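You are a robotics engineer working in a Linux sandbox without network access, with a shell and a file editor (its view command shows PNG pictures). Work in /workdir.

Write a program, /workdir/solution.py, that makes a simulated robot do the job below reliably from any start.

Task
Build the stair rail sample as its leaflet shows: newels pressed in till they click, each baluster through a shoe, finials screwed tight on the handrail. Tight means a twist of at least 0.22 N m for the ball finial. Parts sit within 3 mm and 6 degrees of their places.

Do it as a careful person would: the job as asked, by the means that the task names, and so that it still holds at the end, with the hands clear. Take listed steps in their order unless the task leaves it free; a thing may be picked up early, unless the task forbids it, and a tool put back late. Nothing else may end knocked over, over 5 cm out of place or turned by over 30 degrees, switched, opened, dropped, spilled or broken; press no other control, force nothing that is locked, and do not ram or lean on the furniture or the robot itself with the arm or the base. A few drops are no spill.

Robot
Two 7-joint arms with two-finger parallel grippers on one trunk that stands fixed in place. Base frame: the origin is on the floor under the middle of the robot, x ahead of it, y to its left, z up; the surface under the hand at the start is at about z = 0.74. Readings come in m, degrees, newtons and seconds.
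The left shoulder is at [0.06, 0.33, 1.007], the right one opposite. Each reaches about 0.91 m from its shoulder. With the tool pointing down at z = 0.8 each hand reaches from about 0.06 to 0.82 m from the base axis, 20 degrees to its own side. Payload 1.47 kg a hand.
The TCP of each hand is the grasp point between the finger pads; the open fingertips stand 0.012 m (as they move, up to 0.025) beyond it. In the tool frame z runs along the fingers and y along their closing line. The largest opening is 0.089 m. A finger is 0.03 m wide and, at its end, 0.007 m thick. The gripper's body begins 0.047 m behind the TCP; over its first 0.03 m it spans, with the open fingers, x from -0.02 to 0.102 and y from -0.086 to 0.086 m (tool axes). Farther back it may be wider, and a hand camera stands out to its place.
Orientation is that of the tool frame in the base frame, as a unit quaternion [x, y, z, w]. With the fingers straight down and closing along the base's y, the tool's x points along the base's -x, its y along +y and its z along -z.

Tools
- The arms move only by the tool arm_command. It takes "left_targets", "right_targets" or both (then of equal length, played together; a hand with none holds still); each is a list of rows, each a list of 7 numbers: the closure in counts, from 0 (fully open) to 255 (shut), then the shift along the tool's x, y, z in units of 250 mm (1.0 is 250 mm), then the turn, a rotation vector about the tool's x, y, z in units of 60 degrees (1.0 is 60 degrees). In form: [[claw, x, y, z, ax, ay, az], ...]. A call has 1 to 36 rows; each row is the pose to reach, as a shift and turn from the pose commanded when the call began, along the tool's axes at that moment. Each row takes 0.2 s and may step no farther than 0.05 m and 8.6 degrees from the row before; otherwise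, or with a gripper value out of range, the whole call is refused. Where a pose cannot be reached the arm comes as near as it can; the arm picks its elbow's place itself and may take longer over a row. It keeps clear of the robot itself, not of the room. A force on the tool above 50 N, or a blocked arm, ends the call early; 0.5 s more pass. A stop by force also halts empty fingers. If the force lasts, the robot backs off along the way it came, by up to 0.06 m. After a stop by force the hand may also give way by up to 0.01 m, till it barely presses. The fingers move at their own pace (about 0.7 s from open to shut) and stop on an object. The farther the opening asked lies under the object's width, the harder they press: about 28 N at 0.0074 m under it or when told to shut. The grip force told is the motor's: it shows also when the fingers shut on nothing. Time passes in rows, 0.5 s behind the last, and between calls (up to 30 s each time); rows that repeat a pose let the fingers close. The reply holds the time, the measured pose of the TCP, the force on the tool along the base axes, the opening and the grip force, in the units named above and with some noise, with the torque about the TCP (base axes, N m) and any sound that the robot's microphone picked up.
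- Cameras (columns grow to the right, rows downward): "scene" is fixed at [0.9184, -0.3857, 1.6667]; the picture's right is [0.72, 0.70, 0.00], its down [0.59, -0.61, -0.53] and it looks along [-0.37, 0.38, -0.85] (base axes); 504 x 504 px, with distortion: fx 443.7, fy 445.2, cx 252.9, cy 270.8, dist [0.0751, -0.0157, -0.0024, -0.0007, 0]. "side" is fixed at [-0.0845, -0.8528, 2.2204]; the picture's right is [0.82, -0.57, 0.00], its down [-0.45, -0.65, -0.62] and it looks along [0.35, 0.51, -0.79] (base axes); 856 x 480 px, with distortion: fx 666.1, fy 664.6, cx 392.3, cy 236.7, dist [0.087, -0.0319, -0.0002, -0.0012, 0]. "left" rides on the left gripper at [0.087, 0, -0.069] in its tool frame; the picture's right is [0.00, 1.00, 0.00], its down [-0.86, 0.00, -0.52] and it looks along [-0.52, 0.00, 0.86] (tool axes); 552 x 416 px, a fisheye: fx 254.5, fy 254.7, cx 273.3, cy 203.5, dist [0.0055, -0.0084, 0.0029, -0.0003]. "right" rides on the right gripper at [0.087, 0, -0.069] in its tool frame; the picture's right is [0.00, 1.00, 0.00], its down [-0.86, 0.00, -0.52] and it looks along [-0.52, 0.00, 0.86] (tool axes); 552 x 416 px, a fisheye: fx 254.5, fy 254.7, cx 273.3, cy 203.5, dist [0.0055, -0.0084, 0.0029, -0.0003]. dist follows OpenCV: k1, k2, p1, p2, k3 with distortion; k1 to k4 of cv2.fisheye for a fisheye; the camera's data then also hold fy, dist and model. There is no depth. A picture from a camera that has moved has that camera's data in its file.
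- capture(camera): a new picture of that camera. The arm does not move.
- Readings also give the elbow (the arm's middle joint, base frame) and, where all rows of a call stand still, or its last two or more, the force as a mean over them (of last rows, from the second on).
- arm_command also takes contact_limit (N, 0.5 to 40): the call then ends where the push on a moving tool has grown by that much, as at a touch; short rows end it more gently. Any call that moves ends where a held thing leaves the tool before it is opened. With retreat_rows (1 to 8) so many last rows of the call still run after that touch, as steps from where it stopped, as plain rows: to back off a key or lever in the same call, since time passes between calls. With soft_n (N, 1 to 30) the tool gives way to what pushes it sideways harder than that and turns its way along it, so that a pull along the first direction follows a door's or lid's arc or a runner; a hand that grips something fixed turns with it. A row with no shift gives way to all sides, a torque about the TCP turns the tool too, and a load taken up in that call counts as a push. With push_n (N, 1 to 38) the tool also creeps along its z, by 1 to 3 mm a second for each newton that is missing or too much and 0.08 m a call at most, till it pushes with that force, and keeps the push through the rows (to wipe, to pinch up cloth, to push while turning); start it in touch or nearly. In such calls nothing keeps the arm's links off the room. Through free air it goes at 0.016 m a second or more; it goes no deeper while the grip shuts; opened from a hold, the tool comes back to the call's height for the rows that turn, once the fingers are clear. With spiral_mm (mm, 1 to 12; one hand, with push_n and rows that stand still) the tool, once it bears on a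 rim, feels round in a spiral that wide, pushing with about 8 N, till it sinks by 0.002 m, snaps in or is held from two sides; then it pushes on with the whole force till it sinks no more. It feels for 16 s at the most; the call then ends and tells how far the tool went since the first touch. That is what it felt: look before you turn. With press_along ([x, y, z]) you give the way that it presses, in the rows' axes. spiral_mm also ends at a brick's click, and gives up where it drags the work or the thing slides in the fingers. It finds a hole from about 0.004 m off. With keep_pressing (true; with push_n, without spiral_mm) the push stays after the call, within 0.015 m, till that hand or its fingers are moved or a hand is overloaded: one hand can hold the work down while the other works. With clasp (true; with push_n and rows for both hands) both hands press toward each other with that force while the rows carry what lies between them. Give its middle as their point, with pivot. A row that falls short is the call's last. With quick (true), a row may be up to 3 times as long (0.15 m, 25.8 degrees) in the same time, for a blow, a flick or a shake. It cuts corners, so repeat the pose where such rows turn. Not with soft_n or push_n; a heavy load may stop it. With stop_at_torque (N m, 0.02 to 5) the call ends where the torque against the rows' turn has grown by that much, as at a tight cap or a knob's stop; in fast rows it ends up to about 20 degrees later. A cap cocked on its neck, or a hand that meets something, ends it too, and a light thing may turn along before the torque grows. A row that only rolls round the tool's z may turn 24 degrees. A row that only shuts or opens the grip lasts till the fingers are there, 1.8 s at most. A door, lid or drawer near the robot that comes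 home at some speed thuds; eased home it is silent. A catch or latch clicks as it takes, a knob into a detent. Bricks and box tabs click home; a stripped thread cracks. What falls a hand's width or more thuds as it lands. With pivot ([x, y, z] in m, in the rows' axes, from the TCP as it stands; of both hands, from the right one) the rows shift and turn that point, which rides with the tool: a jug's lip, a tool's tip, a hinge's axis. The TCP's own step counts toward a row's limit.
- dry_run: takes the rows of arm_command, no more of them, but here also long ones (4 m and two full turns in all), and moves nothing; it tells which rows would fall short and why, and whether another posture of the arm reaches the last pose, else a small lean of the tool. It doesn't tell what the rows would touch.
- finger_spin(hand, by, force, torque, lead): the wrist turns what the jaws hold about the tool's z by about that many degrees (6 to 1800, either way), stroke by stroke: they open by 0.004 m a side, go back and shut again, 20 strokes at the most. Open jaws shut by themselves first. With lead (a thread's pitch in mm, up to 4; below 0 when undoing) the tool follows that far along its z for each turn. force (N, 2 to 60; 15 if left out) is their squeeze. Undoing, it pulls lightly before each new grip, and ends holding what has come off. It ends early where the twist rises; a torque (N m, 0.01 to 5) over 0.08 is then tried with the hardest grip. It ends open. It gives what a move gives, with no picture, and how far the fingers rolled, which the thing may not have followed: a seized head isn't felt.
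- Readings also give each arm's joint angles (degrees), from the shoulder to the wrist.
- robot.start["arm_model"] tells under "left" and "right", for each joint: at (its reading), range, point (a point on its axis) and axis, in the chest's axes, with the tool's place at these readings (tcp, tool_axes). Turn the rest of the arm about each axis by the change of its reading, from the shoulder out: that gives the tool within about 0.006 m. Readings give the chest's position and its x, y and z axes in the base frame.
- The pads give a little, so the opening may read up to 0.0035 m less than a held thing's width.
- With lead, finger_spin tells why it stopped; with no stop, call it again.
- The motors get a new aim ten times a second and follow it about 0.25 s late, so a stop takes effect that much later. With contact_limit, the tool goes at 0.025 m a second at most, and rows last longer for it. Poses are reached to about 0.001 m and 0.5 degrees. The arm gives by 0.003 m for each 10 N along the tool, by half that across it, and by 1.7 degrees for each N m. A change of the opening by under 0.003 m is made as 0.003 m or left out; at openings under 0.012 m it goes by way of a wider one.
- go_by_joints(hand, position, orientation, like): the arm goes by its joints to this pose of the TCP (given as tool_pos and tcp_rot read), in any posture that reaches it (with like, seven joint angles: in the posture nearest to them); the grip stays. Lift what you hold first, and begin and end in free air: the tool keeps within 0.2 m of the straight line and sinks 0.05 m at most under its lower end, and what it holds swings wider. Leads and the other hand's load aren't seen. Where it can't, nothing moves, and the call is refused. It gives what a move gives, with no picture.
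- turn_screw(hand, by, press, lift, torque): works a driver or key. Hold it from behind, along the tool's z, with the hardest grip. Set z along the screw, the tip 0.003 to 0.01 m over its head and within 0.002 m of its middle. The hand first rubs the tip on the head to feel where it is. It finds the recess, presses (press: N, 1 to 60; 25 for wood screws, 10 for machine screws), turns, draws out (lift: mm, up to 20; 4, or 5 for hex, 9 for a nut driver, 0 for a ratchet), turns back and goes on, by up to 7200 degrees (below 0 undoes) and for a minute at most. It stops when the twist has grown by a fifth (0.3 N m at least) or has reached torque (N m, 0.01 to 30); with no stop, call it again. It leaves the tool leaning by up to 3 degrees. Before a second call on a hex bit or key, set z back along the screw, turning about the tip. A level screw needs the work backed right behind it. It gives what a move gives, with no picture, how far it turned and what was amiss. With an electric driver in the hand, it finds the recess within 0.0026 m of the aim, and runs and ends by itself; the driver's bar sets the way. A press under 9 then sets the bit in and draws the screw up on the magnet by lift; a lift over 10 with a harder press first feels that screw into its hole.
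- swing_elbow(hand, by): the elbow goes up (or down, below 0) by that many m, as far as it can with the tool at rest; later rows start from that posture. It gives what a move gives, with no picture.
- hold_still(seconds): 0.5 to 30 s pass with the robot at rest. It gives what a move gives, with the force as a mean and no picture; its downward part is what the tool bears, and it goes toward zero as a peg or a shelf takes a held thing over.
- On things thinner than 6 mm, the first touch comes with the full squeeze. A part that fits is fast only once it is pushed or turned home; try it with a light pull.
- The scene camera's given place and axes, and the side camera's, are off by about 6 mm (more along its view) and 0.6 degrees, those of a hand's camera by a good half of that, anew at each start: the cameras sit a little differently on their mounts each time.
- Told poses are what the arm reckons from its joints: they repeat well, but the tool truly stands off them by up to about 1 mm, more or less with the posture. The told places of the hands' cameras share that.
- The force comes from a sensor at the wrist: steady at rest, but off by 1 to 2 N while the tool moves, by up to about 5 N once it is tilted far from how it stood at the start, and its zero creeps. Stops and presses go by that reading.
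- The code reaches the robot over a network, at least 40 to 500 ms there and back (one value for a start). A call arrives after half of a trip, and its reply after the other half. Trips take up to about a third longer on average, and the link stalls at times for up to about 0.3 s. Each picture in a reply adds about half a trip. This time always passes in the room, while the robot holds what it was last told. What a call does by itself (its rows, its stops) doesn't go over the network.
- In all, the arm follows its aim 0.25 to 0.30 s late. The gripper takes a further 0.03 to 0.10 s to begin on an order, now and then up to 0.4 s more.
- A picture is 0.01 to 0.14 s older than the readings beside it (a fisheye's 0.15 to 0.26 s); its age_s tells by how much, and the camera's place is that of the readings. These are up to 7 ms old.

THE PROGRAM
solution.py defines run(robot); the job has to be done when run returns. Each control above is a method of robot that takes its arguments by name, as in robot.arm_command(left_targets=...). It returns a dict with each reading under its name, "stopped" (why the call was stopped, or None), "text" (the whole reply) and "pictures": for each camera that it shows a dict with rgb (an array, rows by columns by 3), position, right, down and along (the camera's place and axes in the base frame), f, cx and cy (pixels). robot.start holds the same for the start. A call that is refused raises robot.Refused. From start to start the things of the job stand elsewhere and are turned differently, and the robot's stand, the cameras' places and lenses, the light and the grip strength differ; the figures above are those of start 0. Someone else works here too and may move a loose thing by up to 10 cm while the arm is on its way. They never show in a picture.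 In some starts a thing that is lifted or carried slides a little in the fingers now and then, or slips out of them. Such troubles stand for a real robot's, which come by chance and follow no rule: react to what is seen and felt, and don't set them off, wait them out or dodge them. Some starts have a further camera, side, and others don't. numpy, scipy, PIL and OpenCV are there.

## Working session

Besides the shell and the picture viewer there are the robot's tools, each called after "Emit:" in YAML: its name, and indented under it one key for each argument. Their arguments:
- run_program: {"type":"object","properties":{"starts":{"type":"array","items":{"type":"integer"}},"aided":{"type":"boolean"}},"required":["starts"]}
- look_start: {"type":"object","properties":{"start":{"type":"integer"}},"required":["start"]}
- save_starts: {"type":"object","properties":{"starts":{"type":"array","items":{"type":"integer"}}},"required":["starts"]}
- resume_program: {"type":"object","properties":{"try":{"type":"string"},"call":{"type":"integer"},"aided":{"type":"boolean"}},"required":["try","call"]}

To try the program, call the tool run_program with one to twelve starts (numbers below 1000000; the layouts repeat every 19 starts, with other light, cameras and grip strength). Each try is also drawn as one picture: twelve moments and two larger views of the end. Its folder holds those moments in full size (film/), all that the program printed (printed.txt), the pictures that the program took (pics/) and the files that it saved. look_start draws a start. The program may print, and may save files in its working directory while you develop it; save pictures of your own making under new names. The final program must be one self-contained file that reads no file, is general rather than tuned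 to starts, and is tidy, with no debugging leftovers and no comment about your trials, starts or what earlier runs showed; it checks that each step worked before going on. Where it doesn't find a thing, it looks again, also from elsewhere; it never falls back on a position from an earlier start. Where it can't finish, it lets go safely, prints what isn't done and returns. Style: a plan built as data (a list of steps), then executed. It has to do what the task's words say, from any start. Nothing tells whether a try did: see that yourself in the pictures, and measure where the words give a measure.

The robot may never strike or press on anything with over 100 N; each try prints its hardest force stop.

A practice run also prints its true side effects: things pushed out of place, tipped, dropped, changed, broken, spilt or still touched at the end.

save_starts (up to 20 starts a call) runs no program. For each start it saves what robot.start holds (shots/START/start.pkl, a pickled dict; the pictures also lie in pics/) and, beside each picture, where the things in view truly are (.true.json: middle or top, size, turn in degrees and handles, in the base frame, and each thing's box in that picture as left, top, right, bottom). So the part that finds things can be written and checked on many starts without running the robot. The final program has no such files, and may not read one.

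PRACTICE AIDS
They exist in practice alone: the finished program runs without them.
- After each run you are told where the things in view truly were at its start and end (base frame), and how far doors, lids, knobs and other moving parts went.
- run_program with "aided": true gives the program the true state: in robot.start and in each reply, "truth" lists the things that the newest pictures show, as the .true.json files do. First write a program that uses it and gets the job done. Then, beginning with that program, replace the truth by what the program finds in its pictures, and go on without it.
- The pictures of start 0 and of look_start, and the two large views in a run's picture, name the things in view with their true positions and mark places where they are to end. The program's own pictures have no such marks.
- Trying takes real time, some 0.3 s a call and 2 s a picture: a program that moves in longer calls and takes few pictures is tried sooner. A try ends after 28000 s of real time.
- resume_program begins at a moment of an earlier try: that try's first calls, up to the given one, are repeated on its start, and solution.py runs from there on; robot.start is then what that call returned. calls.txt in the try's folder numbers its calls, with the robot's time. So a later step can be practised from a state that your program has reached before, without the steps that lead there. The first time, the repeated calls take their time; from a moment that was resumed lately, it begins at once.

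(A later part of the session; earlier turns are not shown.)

View /workdir/v/a.png

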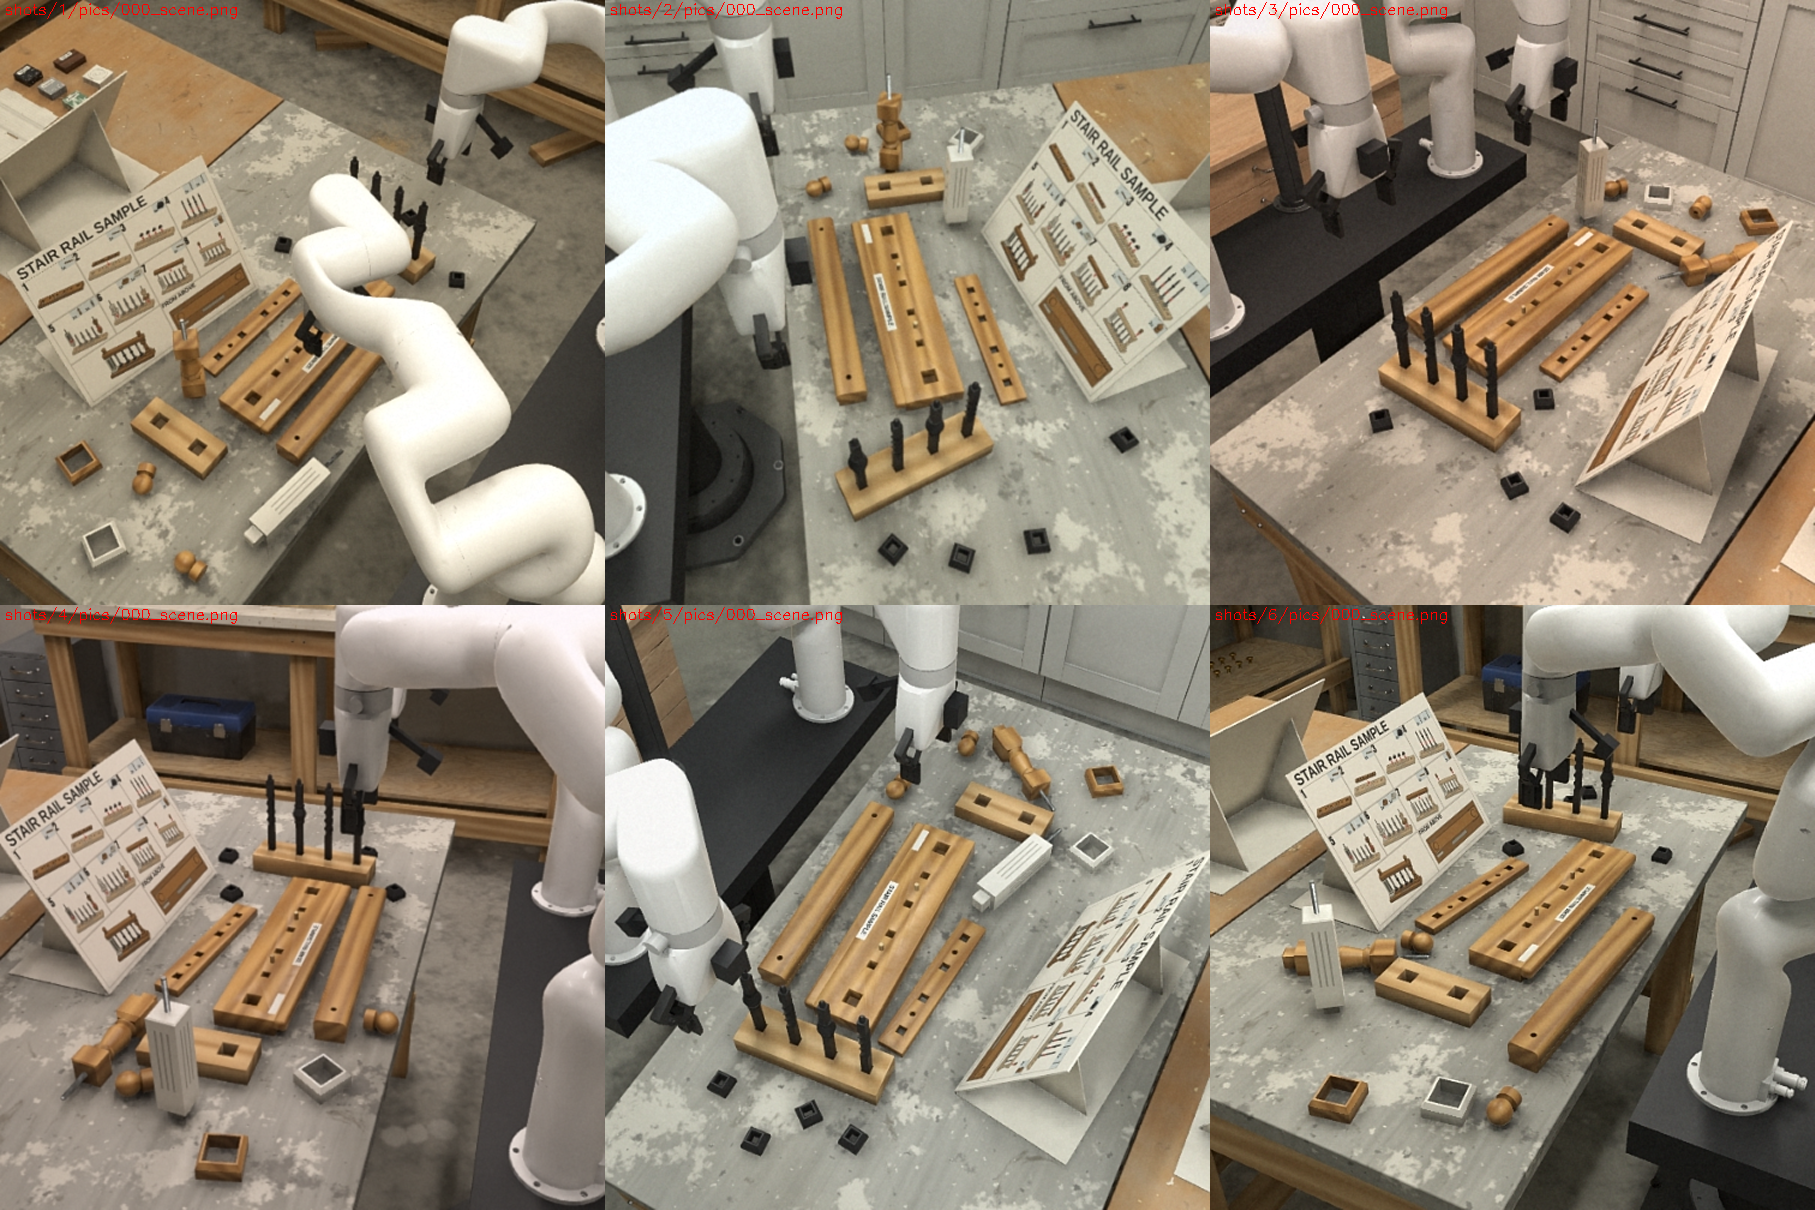

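View /workdir/v/b.png

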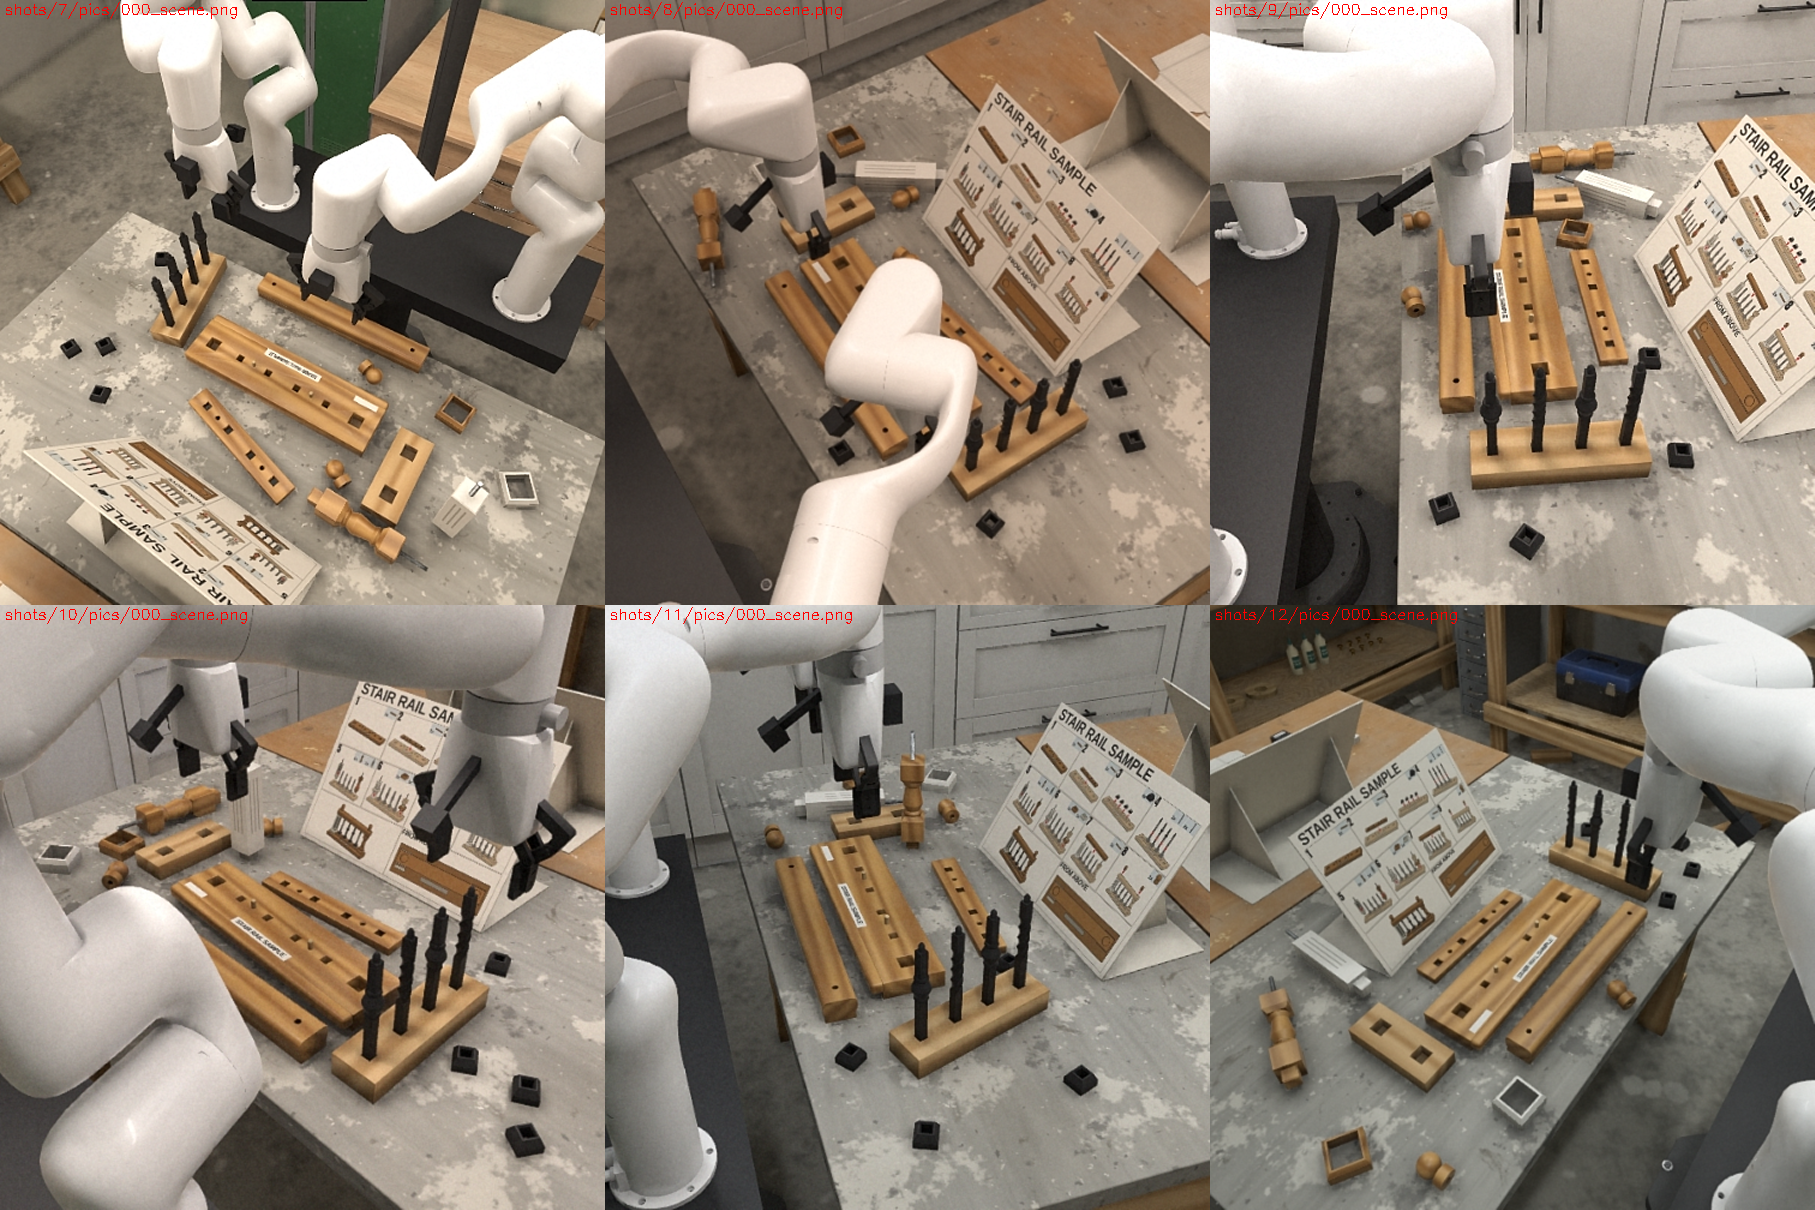

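View /workdir/v/c.png

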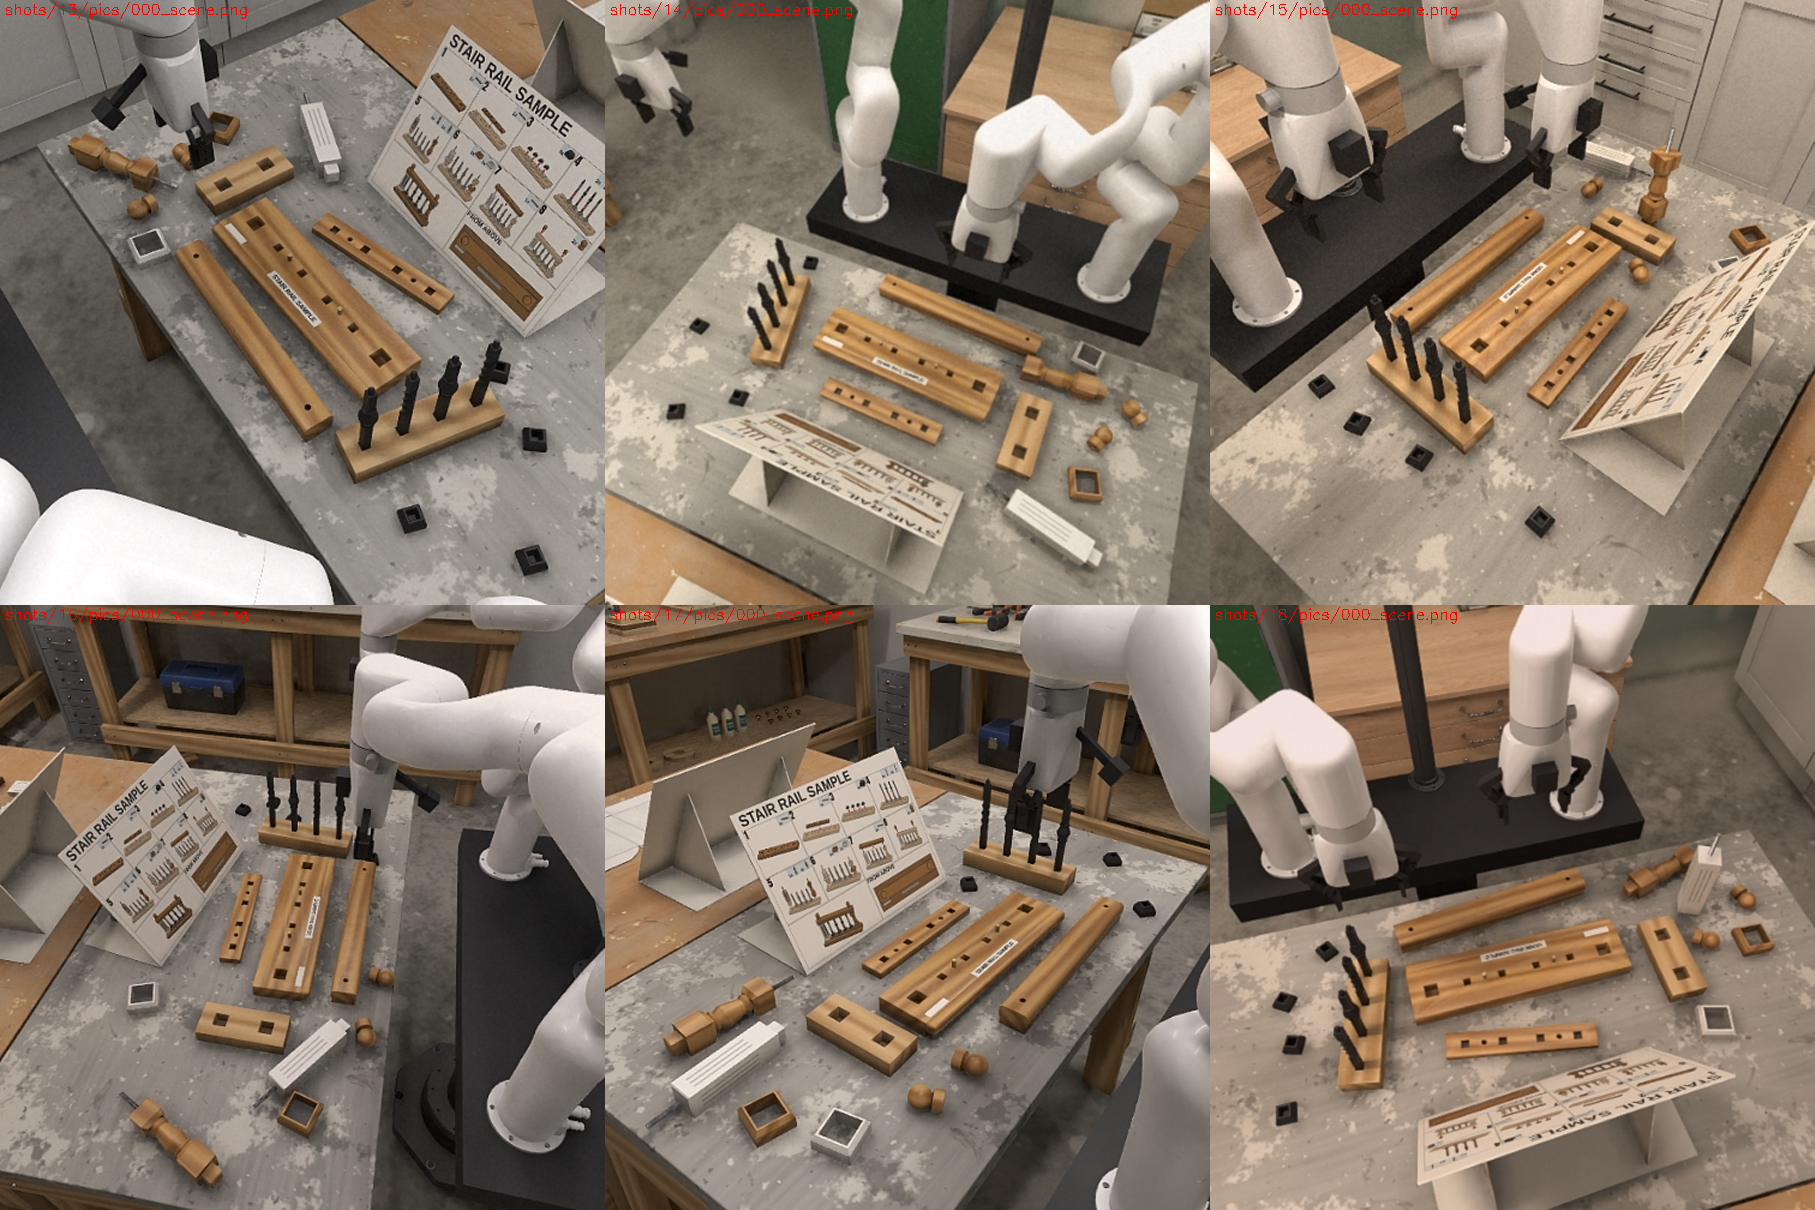

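```bash
cd /workdir; cat > tr.py <<'E'
import json,glob,pickle,numpy as np
def truth(s):
    T=[]
    for f in sorted(glob.glob(f'shots/{s}/pics/*.true.json')):
        for t in json.load(open(f))['things']:
            if not any(u['name']==t['name'] and u['centre']==t['centre'] for u in T): T.append(t)
    return T
if __name__=='__main__':
  for s in range(19):
    d=pickle.load(open(f'shots/{s}/start.pkl','rb'))
    print('==',s,list(d['pictures']),d['left_tool_pos'],d['right_tool_pos'],d['left_tcp_rot'],d['right_tcp_rot'],d['chest position'])
    T=sorted(truth(s),key=lambda t:t['name'])
    print('; '.join(f"{t['name'].replace('oak ','o').replace('white ','w').replace(' baluster','').replace('iron ','').replace('ball ','')} {t['centre'][0]:.3f},{t['centre'][1]:.3f},{t['centre'][2]:.3f} {t['yaw']:.0f}/{t['tilt']}" for t in T))
E
python3 tr.py
```

```text
== 0 ['scene', 'right', 'left', 'side'] [0.423, 0.1867, 1.0313] [0.4253, -0.181, 1.0406] [0.0, 1.0, -0.001, -0.001] [0.0, 1.0, 0.0, 0.0] [-0.0001, 0.0, 1.0069]
finial 0.574,0.568,0.757 -167/88; shoe 0.711,-0.080,0.751 158/0; shoe 0.584,-0.334,0.751 -137/0; shoe 0.826,-0.145,0.751 -75/0; shoe 0.398,-0.288,0.751 -18/0; knuckle 0.486,-0.224,0.843 -97/0; knuckle 0.605,-0.239,0.843 -97/0; ohandrail 0.448,0.053,0.760 -90/0; onewel 0.680,0.578,0.761 -35/90; onewel skirt 0.689,0.452,0.753 173/0; osample base 0.557,0.087,0.763 -88/0; oshoe rail 0.709,0.122,0.748 73/0; twisted 0.546,-0.231,0.843 -97/0; twisted 0.665,-0.246,0.843 -97/0; wnewel 0.392,0.376,0.761 -85/90; wnewel skirt 0.439,0.546,0.753 99/0
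== 1 ['scene', 'right', 'left', 'side'] [0.4196, 0.1948, 1.0762] [0.4827, -0.2779, 1.0175] [0.001, 1.0, 0.0, 0.001] [0.0, 1.0, -0.001, -0.001] [-0.0001, -0.0, 1.0072]
finial 0.619,0.464,0.757 -61/88; shoe 0.579,-0.354,0.751 69/0; shoe 0.758,-0.123,0.751 114/0; shoe 0.407,-0.260,0.751 -151/0; shoe 0.764,-0.354,0.751 42/0; knuckle 0.500,-0.238,0.843 -98/0; knuckle 0.619,-0.254,0.843 -98/0; ohandrail 0.445,0.080,0.760 -90/0; onewel 0.669,0.270,0.856 134/0; onewel skirt 0.738,0.505,0.753 -15/0; osample base 0.551,0.058,0.763 -91/0; oshoe rail 0.676,0.086,0.748 -93/0; twisted 0.559,-0.246,0.843 -98/0; twisted 0.678,-0.263,0.843 -98/0; wnewel 0.386,0.328,0.761 83/90; wnewel skirt 0.594,0.587,0.753 -115/0
== 2 ['scene', 'right', 'left', 'side'] [0.3837, 0.0758, 1.086] [0.3733, -0.2733, 1.0841] [0.0, 1.0, -0.002, 0.0] [0.0, 1.0, 0.0, 0.0] [-0.0, 0.0, 1.007]
finial 0.440,0.298,0.757 26/88; shoe 0.570,-0.488,0.751 150/0; shoe 0.683,-0.484,0.751 176/0; shoe 0.868,-0.358,0.751 -161/0; shoe 0.475,-0.458,0.751 -141/0; knuckle 0.444,-0.367,0.843 -73/0; knuckle 0.559,-0.332,0.843 -73/0; ohandrail 0.442,-0.014,0.760 -88/0; onewel 0.607,0.340,0.856 -111/0; onewel skirt 0.631,0.457,0.753 -161/0; osample base 0.564,-0.032,0.763 -87/0; oshoe rail 0.704,-0.126,0.748 94/0; twisted 0.501,-0.349,0.843 -73/0; twisted 0.616,-0.315,0.843 -73/0; wnewel 0.709,0.164,0.856 -93/0; wnewel skirt 0.788,0.393,0.753 -44/0
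== 3 ['scene', 'right', 'left', 'side'] [0.4391, 0.1459, 1.0562] [0.4058, -0.222, 1.0753] [0.0, 1.0, 0.0, 0.0] [0.001, 1.0, 0.0, 0.001] [-0.0001, -0.0001, 1.0072]
finial 0.411,0.453,0.757 63/88; shoe 0.649,-0.107,0.751 -137/0; shoe 0.806,-0.262,0.751 2/0; shoe 0.475,-0.305,0.751 -123/0; shoe 0.716,-0.266,0.751 -25/0; knuckle 0.442,-0.212,0.843 -87/0; knuckle 0.562,-0.206,0.843 -87/0; ohandrail 0.392,0.070,0.760 -92/0; onewel 0.706,0.352,0.761 57/90; onewel skirt 0.704,0.544,0.753 46/0; osample base 0.503,0.081,0.763 -91/0; oshoe rail 0.625,0.079,0.748 -91/0; twisted 0.502,-0.209,0.843 -87/0; twisted 0.621,-0.203,0.843 -87/0; wnewel 0.419,0.345,0.856 -119/0; wnewel skirt 0.500,0.490,0.753 -61/0
== 4 ['scene', 'right', 'left', 'side'] [0.3856, 0.0697, 1.0769] [0.4223, -0.3333, 1.0304] [0.0, 1.0, 0.0, 0.0] [0.001, 1.0, -0.003, -0.002] [-0.0001, -0.0002, 1.0069]
finial 0.640,0.349,0.757 -147/88; shoe 0.681,-0.179,0.751 -23/0; shoe 0.377,-0.260,0.751 -39/0; shoe 0.458,-0.397,0.751 159/0; shoe 0.736,-0.319,0.751 -98/0; knuckle 0.461,-0.305,0.843 -95/0; knuckle 0.581,-0.315,0.843 -95/0; ohandrail 0.405,-0.021,0.760 -88/0; onewel 0.705,0.291,0.761 -97/90; onewel skirt 0.477,0.438,0.753 100/0; osample base 0.518,-0.021,0.763 -91/0; oshoe rail 0.660,0.000,0.748 -100/0; twisted 0.521,-0.310,0.843 -95/0; twisted 0.641,-0.319,0.843 -95/0; wnewel 0.563,0.372,0.856 174/0; wnewel skirt 0.388,0.268,0.753 56/0
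== 5 ['scene', 'right', 'left', 'side'] [0.4627, 0.0133, 1.053] [0.4329, -0.4723, 1.0677] [0.0, 1.0, 0.0, 0.0] [0.001, 1.0, 0.0, 0.0] [0.0001, 0.0002, 1.0071]
finial 0.386,0.345,0.757 100/88; shoe 0.374,-0.475,0.751 91/0; shoe 0.516,-0.454,0.751 146/0; shoe 0.470,-0.525,0.751 6/0; shoe 0.594,-0.456,0.751 175/0; knuckle 0.385,-0.378,0.843 -85/0; knuckle 0.504,-0.367,0.843 -85/0; ohandrail 0.334,-0.090,0.760 93/0; onewel 0.513,0.334,0.761 142/90; onewel skirt 0.658,0.385,0.753 -53/0; osample base 0.464,-0.095,0.763 -87/0; oshoe rail 0.578,-0.168,0.748 -93/0; twisted 0.445,-0.372,0.843 -85/0; twisted 0.564,-0.361,0.843 -85/0; wnewel 0.603,0.113,0.761 -105/90; wnewel skirt 0.700,0.210,0.753 -18/0
== 6 ['scene', 'right', 'left', 'side'] [0.4375, 0.1505, 1.03] [0.4192, -0.1954, 1.0205] [0.0, 1.0, 0.001, 0.0] [0.0, 1.0, 0.0, 0.0] [-0.0002, 0.0001, 1.007]
finial 0.317,0.532,0.757 -91/88; shoe 0.617,-0.095,0.751 -28/0; shoe 0.343,-0.204,0.751 178/0; shoe 0.591,-0.325,0.751 -62/0; shoe 0.576,-0.390,0.751 -56/0; knuckle 0.484,-0.247,0.843 -84/0; knuckle 0.603,-0.235,0.843 -84/0; ohandrail 0.317,0.239,0.760 -95/0; onewel 0.676,0.353,0.761 27/90; onewel skirt 0.525,0.610,0.753 100/0; osample base 0.448,0.057,0.763 -93/0; oshoe rail 0.606,0.083,0.748 -101/0; twisted 0.544,-0.241,0.843 -84/0; twisted 0.663,-0.230,0.843 -84/0; wnewel 0.652,0.456,0.856 38/0; wnewel skirt 0.390,0.548,0.753 99/0
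== 7 ['scene', 'right', 'left', 'side'] [0.46, 0.0479, 1.0158] [0.3948, -0.2428, 1.0484] [0.001, 1.0, 0.0, 0.0] [0.0, 1.0, -0.002, 0.001] [-0.0, 0.0001, 1.0071]
finial 0.631,0.166,0.757 61/88; shoe 0.386,-0.443,0.751 35/0; shoe 0.728,-0.329,0.751 -162/0; shoe 0.638,-0.396,0.751 -115/0; shoe 0.679,-0.454,0.751 160/0; knuckle 0.357,-0.330,0.843 -79/0; knuckle 0.475,-0.307,0.843 -79/0; ohandrail 0.330,0.009,0.760 -90/0; onewel 0.694,0.259,0.761 -92/90; onewel skirt 0.400,0.310,0.753 -99/0; osample base 0.516,-0.020,0.763 -90/0; oshoe rail 0.673,-0.026,0.748 -107/0; twisted 0.416,-0.318,0.843 -79/0; twisted 0.533,-0.295,0.843 -79/0; wnewel 0.604,0.375,0.856 170/0; wnewel skirt 0.483,0.462,0.753 -148/0
== 8 ['scene', 'right', 'left', 'side'] [0.4888, 0.1057, 1.027] [0.4399, -0.2555, 1.0622] [0.001, 1.0, -0.001, 0.001] [0.001, 1.0, 0.0, 0.0] [0.0001, -0.0, 1.007]
finial 0.777,0.281,0.757 2/88; shoe 0.813,-0.356,0.751 161/0; shoe 0.403,-0.117,0.751 2/0; shoe 0.537,-0.345,0.751 15/0; shoe 0.855,-0.264,0.751 -109/0; knuckle 0.556,-0.261,0.843 -90/0; knuckle 0.676,-0.260,0.843 -90/0; ohandrail 0.475,0.034,0.760 -90/0; onewel 0.413,0.392,0.761 68/90; onewel skirt 0.762,0.481,0.753 176/0; osample base 0.579,0.030,0.763 -90/0; oshoe rail 0.699,-0.068,0.748 99/0; twisted 0.616,-0.261,0.843 -90/0; twisted 0.736,-0.260,0.843 -90/0; wnewel 0.778,0.342,0.761 -35/90; wnewel skirt 0.588,0.483,0.753 -3/0
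== 9 ['scene', 'right', 'left', 'side'] [0.4391, 0.1454, 1.0394] [0.4207, -0.1921, 1.0703] [0.001, 1.0, 0.002, 0.0] [0.0, 1.0, 0.0, 0.001] [-0.0, -0.0002, 1.007]
finial 0.334,0.337,0.757 -174/88; shoe 0.688,-0.233,0.751 -100/0; shoe 0.461,-0.332,0.751 48/0; shoe 0.360,-0.276,0.751 106/0; shoe 0.693,-0.054,0.751 81/0; knuckle 0.429,-0.216,0.843 -92/0; knuckle 0.548,-0.220,0.843 -92/0; ohandrail 0.391,0.078,0.760 -92/0; onewel 0.695,0.522,0.761 -178/90; onewel skirt 0.632,0.268,0.753 -113/0; osample base 0.504,0.094,0.763 -90/0; oshoe rail 0.635,0.080,0.748 -90/0; twisted 0.489,-0.218,0.843 -92/0; twisted 0.608,-0.222,0.843 -92/0; wnewel 0.716,0.386,0.761 142/90; wnewel skirt 0.426,0.363,0.753 23/0
== 10 ['scene', 'right', 'left', 'side'] [0.4588, 0.0629, 1.0195] [0.4885, -0.3251, 1.0424] [0.0, 1.0, 0.0, 0.0] [-0.001, 1.0, 0.0, 0.0] [0.0001, -0.0, 1.0071]
finial 0.436,0.329,0.757 -146/88; shoe 0.513,-0.340,0.751 122/0; shoe 0.704,-0.266,0.751 20/0; shoe 0.525,-0.420,0.751 -60/0; shoe 0.462,-0.457,0.751 -33/0; knuckle 0.411,-0.266,0.843 -90/0; knuckle 0.531,-0.266,0.843 -90/0; ohandrail 0.391,0.006,0.760 -91/0; onewel 0.629,0.434,0.765 -2/87; onewel skirt 0.503,0.413,0.753 -80/0; osample base 0.510,0.005,0.763 -94/0; oshoe rail 0.628,0.003,0.748 -88/0; twisted 0.471,-0.266,0.843 -90/0; twisted 0.591,-0.266,0.843 -90/0; wnewel 0.651,0.229,0.856 -176/0; wnewel skirt 0.396,0.449,0.753 37/0
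== 11 ['scene', 'right', 'left', 'side'] [0.3707, 0.1264, 1.1007] [0.3643, -0.1434, 1.111] [0.0, 1.0, -0.001, -0.001] [0.0, 1.0, 0.0, 0.001] [-0.0, -0.0001, 1.0071]
finial 0.674,0.369,0.757 -91/88; shoe 0.319,-0.227,0.751 128/0; shoe 0.602,-0.362,0.751 -70/0; shoe 0.376,-0.387,0.751 156/0; shoe 0.604,-0.110,0.751 118/0; knuckle 0.415,-0.248,0.843 -71/0; knuckle 0.528,-0.209,0.843 -71/0; ohandrail 0.327,0.055,0.760 89/0; onewel 0.574,0.287,0.856 -20/0; onewel skirt 0.540,0.540,0.753 16/0; osample base 0.436,0.091,0.763 -89/0; oshoe rail 0.600,0.065,0.748 -92/0; twisted 0.471,-0.228,0.843 -71/0; twisted 0.585,-0.190,0.843 -71/0; wnewel 0.497,0.443,0.761 -11/90; wnewel skirt 0.702,0.501,0.753 143/0
== 12 ['scene', 'right', 'left', 'side'] [0.3647, 0.145, 1.0908] [0.4216, -0.1896, 1.0619] [0.0, 1.0, -0.002, 0.001] [0.0, 1.0, 0.0, 0.0] [0.0, -0.0002, 1.007]
finial 0.386,0.112,0.757 159/88; shoe 0.488,-0.359,0.751 174/0; shoe 0.427,-0.166,0.751 -163/0; shoe 0.688,-0.281,0.751 -147/0; shoe 0.427,-0.286,0.751 -166/0; knuckle 0.493,-0.175,0.843 -89/0; knuckle 0.613,-0.172,0.843 -89/0; ohandrail 0.461,0.115,0.760 -90/0; onewel 0.811,0.506,0.761 151/90; onewel skirt 0.564,0.589,0.753 -122/0; osample base 0.580,0.142,0.763 -88/0; oshoe rail 0.696,0.143,0.748 -90/0; twisted 0.553,-0.174,0.843 -89/0; twisted 0.673,-0.171,0.843 -89/0; wnewel 0.867,0.363,0.761 87/90; wnewel skirt 0.412,0.381,0.753 -4/0
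== 13 ['scene', 'right', 'left', 'side'] [0.4557, 0.205, 1.0655] [0.3418, -0.6146, 1.0442] [0.0, 1.0, 0.0, 0.0] [0.0, 1.0, 0.0, 0.0] [0.0002, 0.0001, 1.007]
finial 0.563,0.480,0.757 -88/88; shoe 0.738,-0.199,0.751 39/0; shoe 0.704,-0.314,0.751 -130/0; shoe 0.577,-0.441,0.751 70/0; shoe 0.481,-0.308,0.751 162/0; knuckle 0.482,-0.193,0.843 -101/0; knuckle 0.600,-0.217,0.843 -101/0; ohandrail 0.452,0.071,0.760 -91/0; onewel 0.456,0.514,0.761 118/90; onewel skirt 0.659,0.512,0.753 -144/0; osample base 0.577,0.083,0.763 -88/0; oshoe rail 0.718,0.076,0.748 -75/0; twisted 0.541,-0.205,0.843 -101/0; twisted 0.659,-0.229,0.843 -101/0; wnewel 0.800,0.383,0.761 -111/90; wnewel skirt 0.405,0.322,0.753 172/0
== 14 ['scene', 'right', 'left', 'side'] [0.3839, 0.0764, 1.0528] [0.3012, -0.6496, 1.0681] [-0.001, 1.0, 0.0, -0.001] [0.0, 1.0, 0.0, 0.0] [0.0002, -0.0, 1.0071]
finial 0.470,0.409,0.757 -24/88; shoe 0.768,-0.429,0.751 27/0; shoe 0.302,-0.369,0.751 16/0; shoe 0.690,-0.327,0.751 -172/0; shoe 0.573,-0.512,0.751 -6/0; knuckle 0.396,-0.362,0.843 -76/0; knuckle 0.512,-0.334,0.843 -76/0; ohandrail 0.307,0.035,0.760 -93/0; onewel 0.375,0.280,0.761 93/90; onewel skirt 0.572,0.401,0.753 -72/0; osample base 0.471,-0.027,0.763 88/0; oshoe rail 0.596,-0.033,0.748 89/0; twisted 0.454,-0.348,0.843 -76/0; twisted 0.571,-0.320,0.843 -76/0; wnewel 0.678,0.338,0.761 78/90; wnewel skirt 0.292,0.343,0.753 -98/0
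== 15 ['scene', 'right', 'left', 'side'] [0.4599, 0.0536, 1.0222] [0.36, -0.29, 1.1003] [0.0, 1.0, 0.0, 0.0] [0.0, 1.0, 0.0, 0.001] [-0.0001, -0.0, 1.0071]
finial 0.369,0.340,0.757 87/88; shoe 0.295,-0.396,0.751 -7/0; shoe 0.397,-0.406,0.751 -74/0; shoe 0.520,-0.387,0.751 -171/0; shoe 0.731,-0.349,0.751 86/0; knuckle 0.365,-0.290,0.843 -94/0; knuckle 0.485,-0.298,0.843 -94/0; ohandrail 0.321,-0.023,0.760 -93/0; onewel 0.527,0.339,0.856 -110/0; onewel skirt 0.727,0.412,0.753 145/0; osample base 0.465,-0.003,0.763 -93/0; oshoe rail 0.605,-0.052,0.748 -89/0; twisted 0.425,-0.294,0.843 -94/0; twisted 0.545,-0.302,0.843 -94/0; wnewel 0.343,0.450,0.761 -174/90; wnewel skirt 0.736,0.296,0.753 -126/0
== 16 ['scene', 'right', 'left', 'side'] [0.39, 0.0362, 1.0665] [0.4329, -0.418, 1.0489] [0.0, 1.0, 0.0, 0.0] [0.0, 1.0, -0.001, 0.0] [-0.0001, 0.0, 1.007]
finial 0.325,0.095,0.757 -15/88; shoe 0.772,-0.427,0.751 162/0; shoe 0.696,-0.478,0.751 -96/0; shoe 0.389,-0.282,0.751 12/0; shoe 0.623,-0.412,0.751 -29/0; knuckle 0.482,-0.318,0.843 -96/0; knuckle 0.601,-0.329,0.843 -96/0; ohandrail 0.399,-0.036,0.760 91/0; onewel 0.643,0.486,0.761 154/90; onewel skirt 0.435,0.406,0.753 164/0; osample base 0.528,-0.033,0.763 -88/0; oshoe rail 0.662,-0.030,0.748 -86/0; twisted 0.542,-0.323,0.843 -96/0; twisted 0.661,-0.335,0.843 -96/0; wnewel 0.449,0.321,0.761 -125/90; wnewel skirt 0.794,0.233,0.753 -70/0
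== 17 ['scene', 'right', 'left', 'side'] [0.3877, 0.0559, 1.0735] [0.372, -0.2751, 1.1021] [0.001, 1.0, -0.001, 0.0] [0.0, 1.0, 0.001, 0.0] [-0.0, 0.0001, 1.007]
finial 0.351,0.267,0.757 9/88; shoe 0.577,-0.407,0.751 -51/0; shoe 0.429,-0.457,0.751 43/0; shoe 0.298,-0.303,0.751 138/0; shoe 0.633,-0.172,0.751 -135/0; knuckle 0.489,-0.295,0.843 -87/0; knuckle 0.609,-0.288,0.843 -87/0; ohandrail 0.348,-0.050,0.760 90/0; onewel 0.718,0.401,0.761 82/90; onewel skirt 0.527,0.512,0.753 -18/0; osample base 0.476,0.039,0.763 -93/0; oshoe rail 0.608,0.045,0.748 -93/0; twisted 0.549,-0.291,0.843 -87/0; twisted 0.669,-0.284,0.843 -87/0; wnewel 0.631,0.504,0.761 -92/90; wnewel skirt 0.426,0.473,0.753 12/0
== 18 ['scene', 'right', 'left', 'side'] [0.3721, 0.1217, 1.076] [0.4366, -0.1537, 1.034] [0.0, 1.0, 0.0, 0.0] [0.0, 1.0, 0.0, 0.0] [0.0002, -0.0001, 1.0072]
finial 0.507,0.449,0.757 -125/88; shoe 0.631,-0.375,0.751 178/0; shoe 0.420,-0.367,0.751 57/0; shoe 0.330,-0.282,0.751 -150/0; shoe 0.510,-0.356,0.751 -19/0; knuckle 0.419,-0.207,0.843 -102/0; knuckle 0.536,-0.232,0.843 -102/0; ohandrail 0.324,0.056,0.760 96/0; onewel 0.322,0.447,0.761 -73/90; onewel skirt 0.527,0.540,0.753 178/0; osample base 0.473,0.070,0.763 -90/0; oshoe rail 0.613,0.039,0.748 -101/0; twisted 0.478,-0.219,0.843 -102/0; twisted 0.595,-0.244,0.843 -102/0; wnewel 0.424,0.447,0.856 65/0; wnewel skirt 0.671,0.390,0.753 75/0
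```

```bash
cd /workdir; mkdir -p dev; cat > dev/base0.py <<'E'
import numpy as np, time, pickle
from scipy.spatial.transform import Rotation as Rot
import cv2
def Rz(d): return Rot.from_euler('z',d,degrees=True).as_matrix()
def Ry(d): return Rot.from_euler('y',d,degrees=True).as_matrix()
def Rx(d): return Rot.from_euler('x',d,degrees=True).as_matrix()
DOWN=np.diag([-1.,1,-1])
class B:
    def __init__(s,robot):
        s.r=robot; s.last=robot.start; s.claw={'left':0,'right':0}; s.n=0
    def pose(s,h):
        return np.array(s.last[h+'_tool_pos']),Rot.from_quat(s.last[h+'_tcp_rot']).as_matrix()
    def move(s,h,p,R=None,claw=None,step=0.04,astep=8,**kw):
        p0,R0=s.pose(h)
        if R is None: R=R0
        if claw is not None: s.claw[h]=claw
        d=R0.T@(np.array(p)-p0); rv=Rot.from_matrix(R0.T@R).as_rotvec(degrees=True)
        n=int(max(1,np.ceil(np.linalg.norm(d)/step),np.ceil(np.linalg.norm(rv)/astep)))
        rows=[[s.claw[h],*(d*k/n/0.25),*(rv*k/n/60)] for k in range(1,n+1)]
        rows=[[float(x) for x in r] for r in rows]
        t=time.time()
        s.last=s.r.arm_command(**{h+'_targets':rows},**kw)
        p1,R1=s.pose(h)
        print('move',h,np.round(p,4),'err',np.round((p1-p)*1000,1),np.round(Rot.from_matrix(R1@R.T).as_rotvec(degrees=True),2),s.last['stopped'],list(s.last.get('pictures',{})),'J',s.last[h+'_joint angles'],'t',s.last['time_s'],round(time.time()-t,2))
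        return s.last
    def snap(s,cam,name):
        t=time.time()
        r=s.r.capture(camera=cam)
        pic=r['pictures'][cam]
        cv2.imwrite(name+'.png',pic['rgb'][...,::-1])
        pickle.dump({k:(dict(v) if k=='pic' else v) for k,v in dict(pic=pic,truth=r.get('truth'),text=r['text']).items()},open(name+'.pkl','wb'))
        print('snap',name,round(time.time()-t,2))
        return pic
E
cat dev/base0.py > solution.py; cat >> solution.py <<'E'
def run(robot):
    b=B(robot)
    print([m for m in dir(robot) if not m.startswith('_')])
    print(robot.start.keys())
    R=DOWN@Ry(-30)
    print(R)
    r=b.move('left',[0.62,0.15,1.02],R)
    print(r['text']); print(r.keys()); print(type(r['pictures']))
    b.snap('left','leaf0')
    r=robot.capture(camera='left'); print(r['text']); print(r.keys())
    b.move('left',[0.72,0.15,0.98],R); b.snap('left','leaf1')
    r=robot.dry_run(left_targets=[[0,0,0,0,0,0,2.0],[0,0,0,3,0,0,-2.0]]); print(r)
    b.move('left',[0.5,0.15,1.02],DOWN)
E
```

```text
(no output)
```

Emit:
run_program:
  starts: [0]
  aided: true

```text
start 0: the program ran to its end; ended at 9 s after 7 calls; force stops 0; side effects: none; picture: runs/002_start0/film.png
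truly, at the start (base frame, m): oak sample base middle [0.557, 0.087, 0.763], turned -88.0 degrees; oak shoe rail middle [0.709, 0.122, 0.748], turned 73.0 degrees; iron shoe middle [0.711, -0.08, 0.751], turned 158.0 degrees; twisted baluster middle [0.546, -0.231, 0.843], turned -97.0 degrees; iron shoe middle [0.584, -0.334, 0.751], turned -137.0 degrees; knuckle baluster middle [0.486, -0.224, 0.843], turned -97.0 degrees; iron shoe middle [0.826, -0.145, 0.751], turned -75.0 degrees; knuckle baluster middle [0.605, -0.239, 0.843], turned -97.0 degrees; iron shoe middle [0.398, -0.288, 0.751], turned -18.0 degrees; twisted baluster middle [0.665, -0.246, 0.843], turned -97.0 degrees; white newel skirt middle [0.439, 0.546, 0.753], turned 99.0 degrees; oak newel skirt middle [0.689, 0.452, 0.753], turned 173.0 degrees; oak handrail middle [0.448, 0.053, 0.76], turned -90.0 degrees; white newel middle [0.392, 0.376, 0.761], turned -85.0 degrees; oak newel middle [0.68, 0.578, 0.761], turned -35.0 degrees; ball finial middle [0.574, 0.568, 0.757], turned -167.0 degrees
truly, at the end (base frame, m): oak sample base middle [0.557, 0.087, 0.763], turned -88.0 degrees; oak shoe rail middle [0.709, 0.122, 0.748], turned 73.0 degrees; iron shoe middle [0.711, -0.08, 0.751], turned 158.0 degrees; twisted baluster middle [0.546, -0.231, 0.843], turned -97.0 degrees; iron shoe middle [0.584, -0.334, 0.751], turned -137.0 degrees; knuckle baluster middle [0.486, -0.224, 0.843], turned -97.0 degrees; iron shoe middle [0.826, -0.145, 0.751], turned -75.0 degrees; knuckle baluster middle [0.605, -0.239, 0.843], turned -97.0 degrees; iron shoe middle [0.398, -0.288, 0.751], turned -18.0 degrees; twisted baluster middle [0.665, -0.246, 0.843], turned -97.0 degrees; white newel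 skirt middle [0.439, 0.546, 0.753], turned 99.0 degrees; oak newel skirt middle [0.689, 0.452, 0.753], turned 173.0 degrees; oak handrail middle [0.448, 0.053, 0.76], turned -90.0 degrees; white newel middle [0.392, 0.376, 0.761], turned -85.0 degrees; oak newel middle [0.68, 0.578, 0.761], turned -35.0 degrees; ball finial middle [0.574, 0.568, 0.757], turned -167.0 degrees
se from here)', 'truth': [{'name': 'oak sample base', 'centre': [0.557, 0.087, 0.763], 'size': [0.42, 0.118, 0.047], 'yaw': -88.0, 'tilt': 0, 'foot_top_z': [0.74, 0.787]}, {'name': 'oak shoe rail', 'centre': [0.709, 0.122, 0.748], 'size': [0.274, 0.046, 0.016], 'yaw': 73.0, 'tilt': 0, 'foot_top_z': [0.74, 0.756]}, {'name': 'iron shoe', 'centre': [0.711, -0.08, 0.751], 'size': [0.032, 0.032, 0.022], 'yaw': 158.0, 'tilt': 0, 'foot_top_z': [0.74, 0.762]}, {'name': 'twisted baluster', 'centre': [0.546, -0.231, 0.843], 'size': [0.016, 0.016, 0.193], 'yaw': -97.0, 'tilt': 0, 'foot_top_z': [0.746, 0.939]}, {'name': 'iron shoe', 'centre': [0.584, -0.334, 0.751], 'size': [0.032, 0.032, 0.022], 'yaw': -137.0, 'tilt': 0, 'foot_top_z': [0.74, 0.762]}, {'name': 'knuckle baluster', 'centre': [0.486, -0.224, 0.843], 'size': [0.027, 0.027, 0.193], 'yaw': -97.0, 'tilt': 0, 'foot_top_z': [0.746, 0.939]}, {'name': 'iron shoe', 'centre': [0.826, -0.145, 0.751], 'size': [0.032, 0.032, 0.022], 'yaw': -75.0, 'tilt': 0, 'foot_top_z': [0.74, 0.762]}, {'name': 'knuckle baluster', 'centre': [0.605, -0.239, 0.843], 'size': [0.027, 0.027, 0.193], 'yaw': -97.0, 'tilt': 0, 'foot_top_z': [0.746, 0.939]}, {'name': 'iron shoe', 'centre': [0.398, -0.288, 0.751], 'size': [0.032, 0.032, 0.022], 'yaw': -18.0, 'tilt': 0, 'foot_top_z': [0.74, 0.762]}, {'name': 'twisted baluster', 'centre': [0.665, -0.246, 0.843], 'size': [0.016, 0.016, 0.193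], 'yaw': -97.0, 'tilt': 0, 'foot_top_z': [0.746, 0.939]}, {'name': 'white newel skirt', 'centre': [0.439, 0.546, 0.753], 'size': [0.059, 0.059, 0.026], 'yaw': 99.0, 'tilt': 0, 'foot_top_z': [0.74, 0.766]}, {'name': 'oak newel skirt', 'centre': [0.689, 0.452, 0.753], 'size': [0.059, 0.059, 0.026], 'yaw': 173.0, 'tilt': 0, 'foot_top_z': [0.74, 0.766]}, {'name': 'oak handrail', 'centre': [0.448, 0.053, 0.76], 'size': [0.4, 0.052, 0.04], 'yaw': -90.0, 'tilt': 0, 'foot_top_z': [0.74, 0.78]}, {'name': 'white newel', 'centre': [0.392, 0.376, 0.761], 'size': [0.042, 0.042, 0.233], 'yaw': -85.0, 'tilt': 90, 'foot_top_z': [0.74, 0.782]}, {'name': 'oak newel', 'centre': [0.68, 0.578, 0.761], 'size': [0.042, 0.042, 0.233], 'yaw': -35.0, 'tilt': 90, 'foot_top_z': [0.74, 0.782]}, {'name': 'ball finial', 'centre': [0.574, 0.568, 0.757], 'size': [0.034, 0.034, 0.052], 'yaw': -167.0, 'tilt': 88, 'foot_top_z': [0.739, 0.775]}], 'pictures': {}}
move left [0.5  0.15 1.02] err [ 0.7  0.2 -1. ] [-0.11  0.   -0.23] None [] J [29.6, -0.4, -7.5, 108.8, 0.0, 71.6, -158.0] t 8.6 6.54
```

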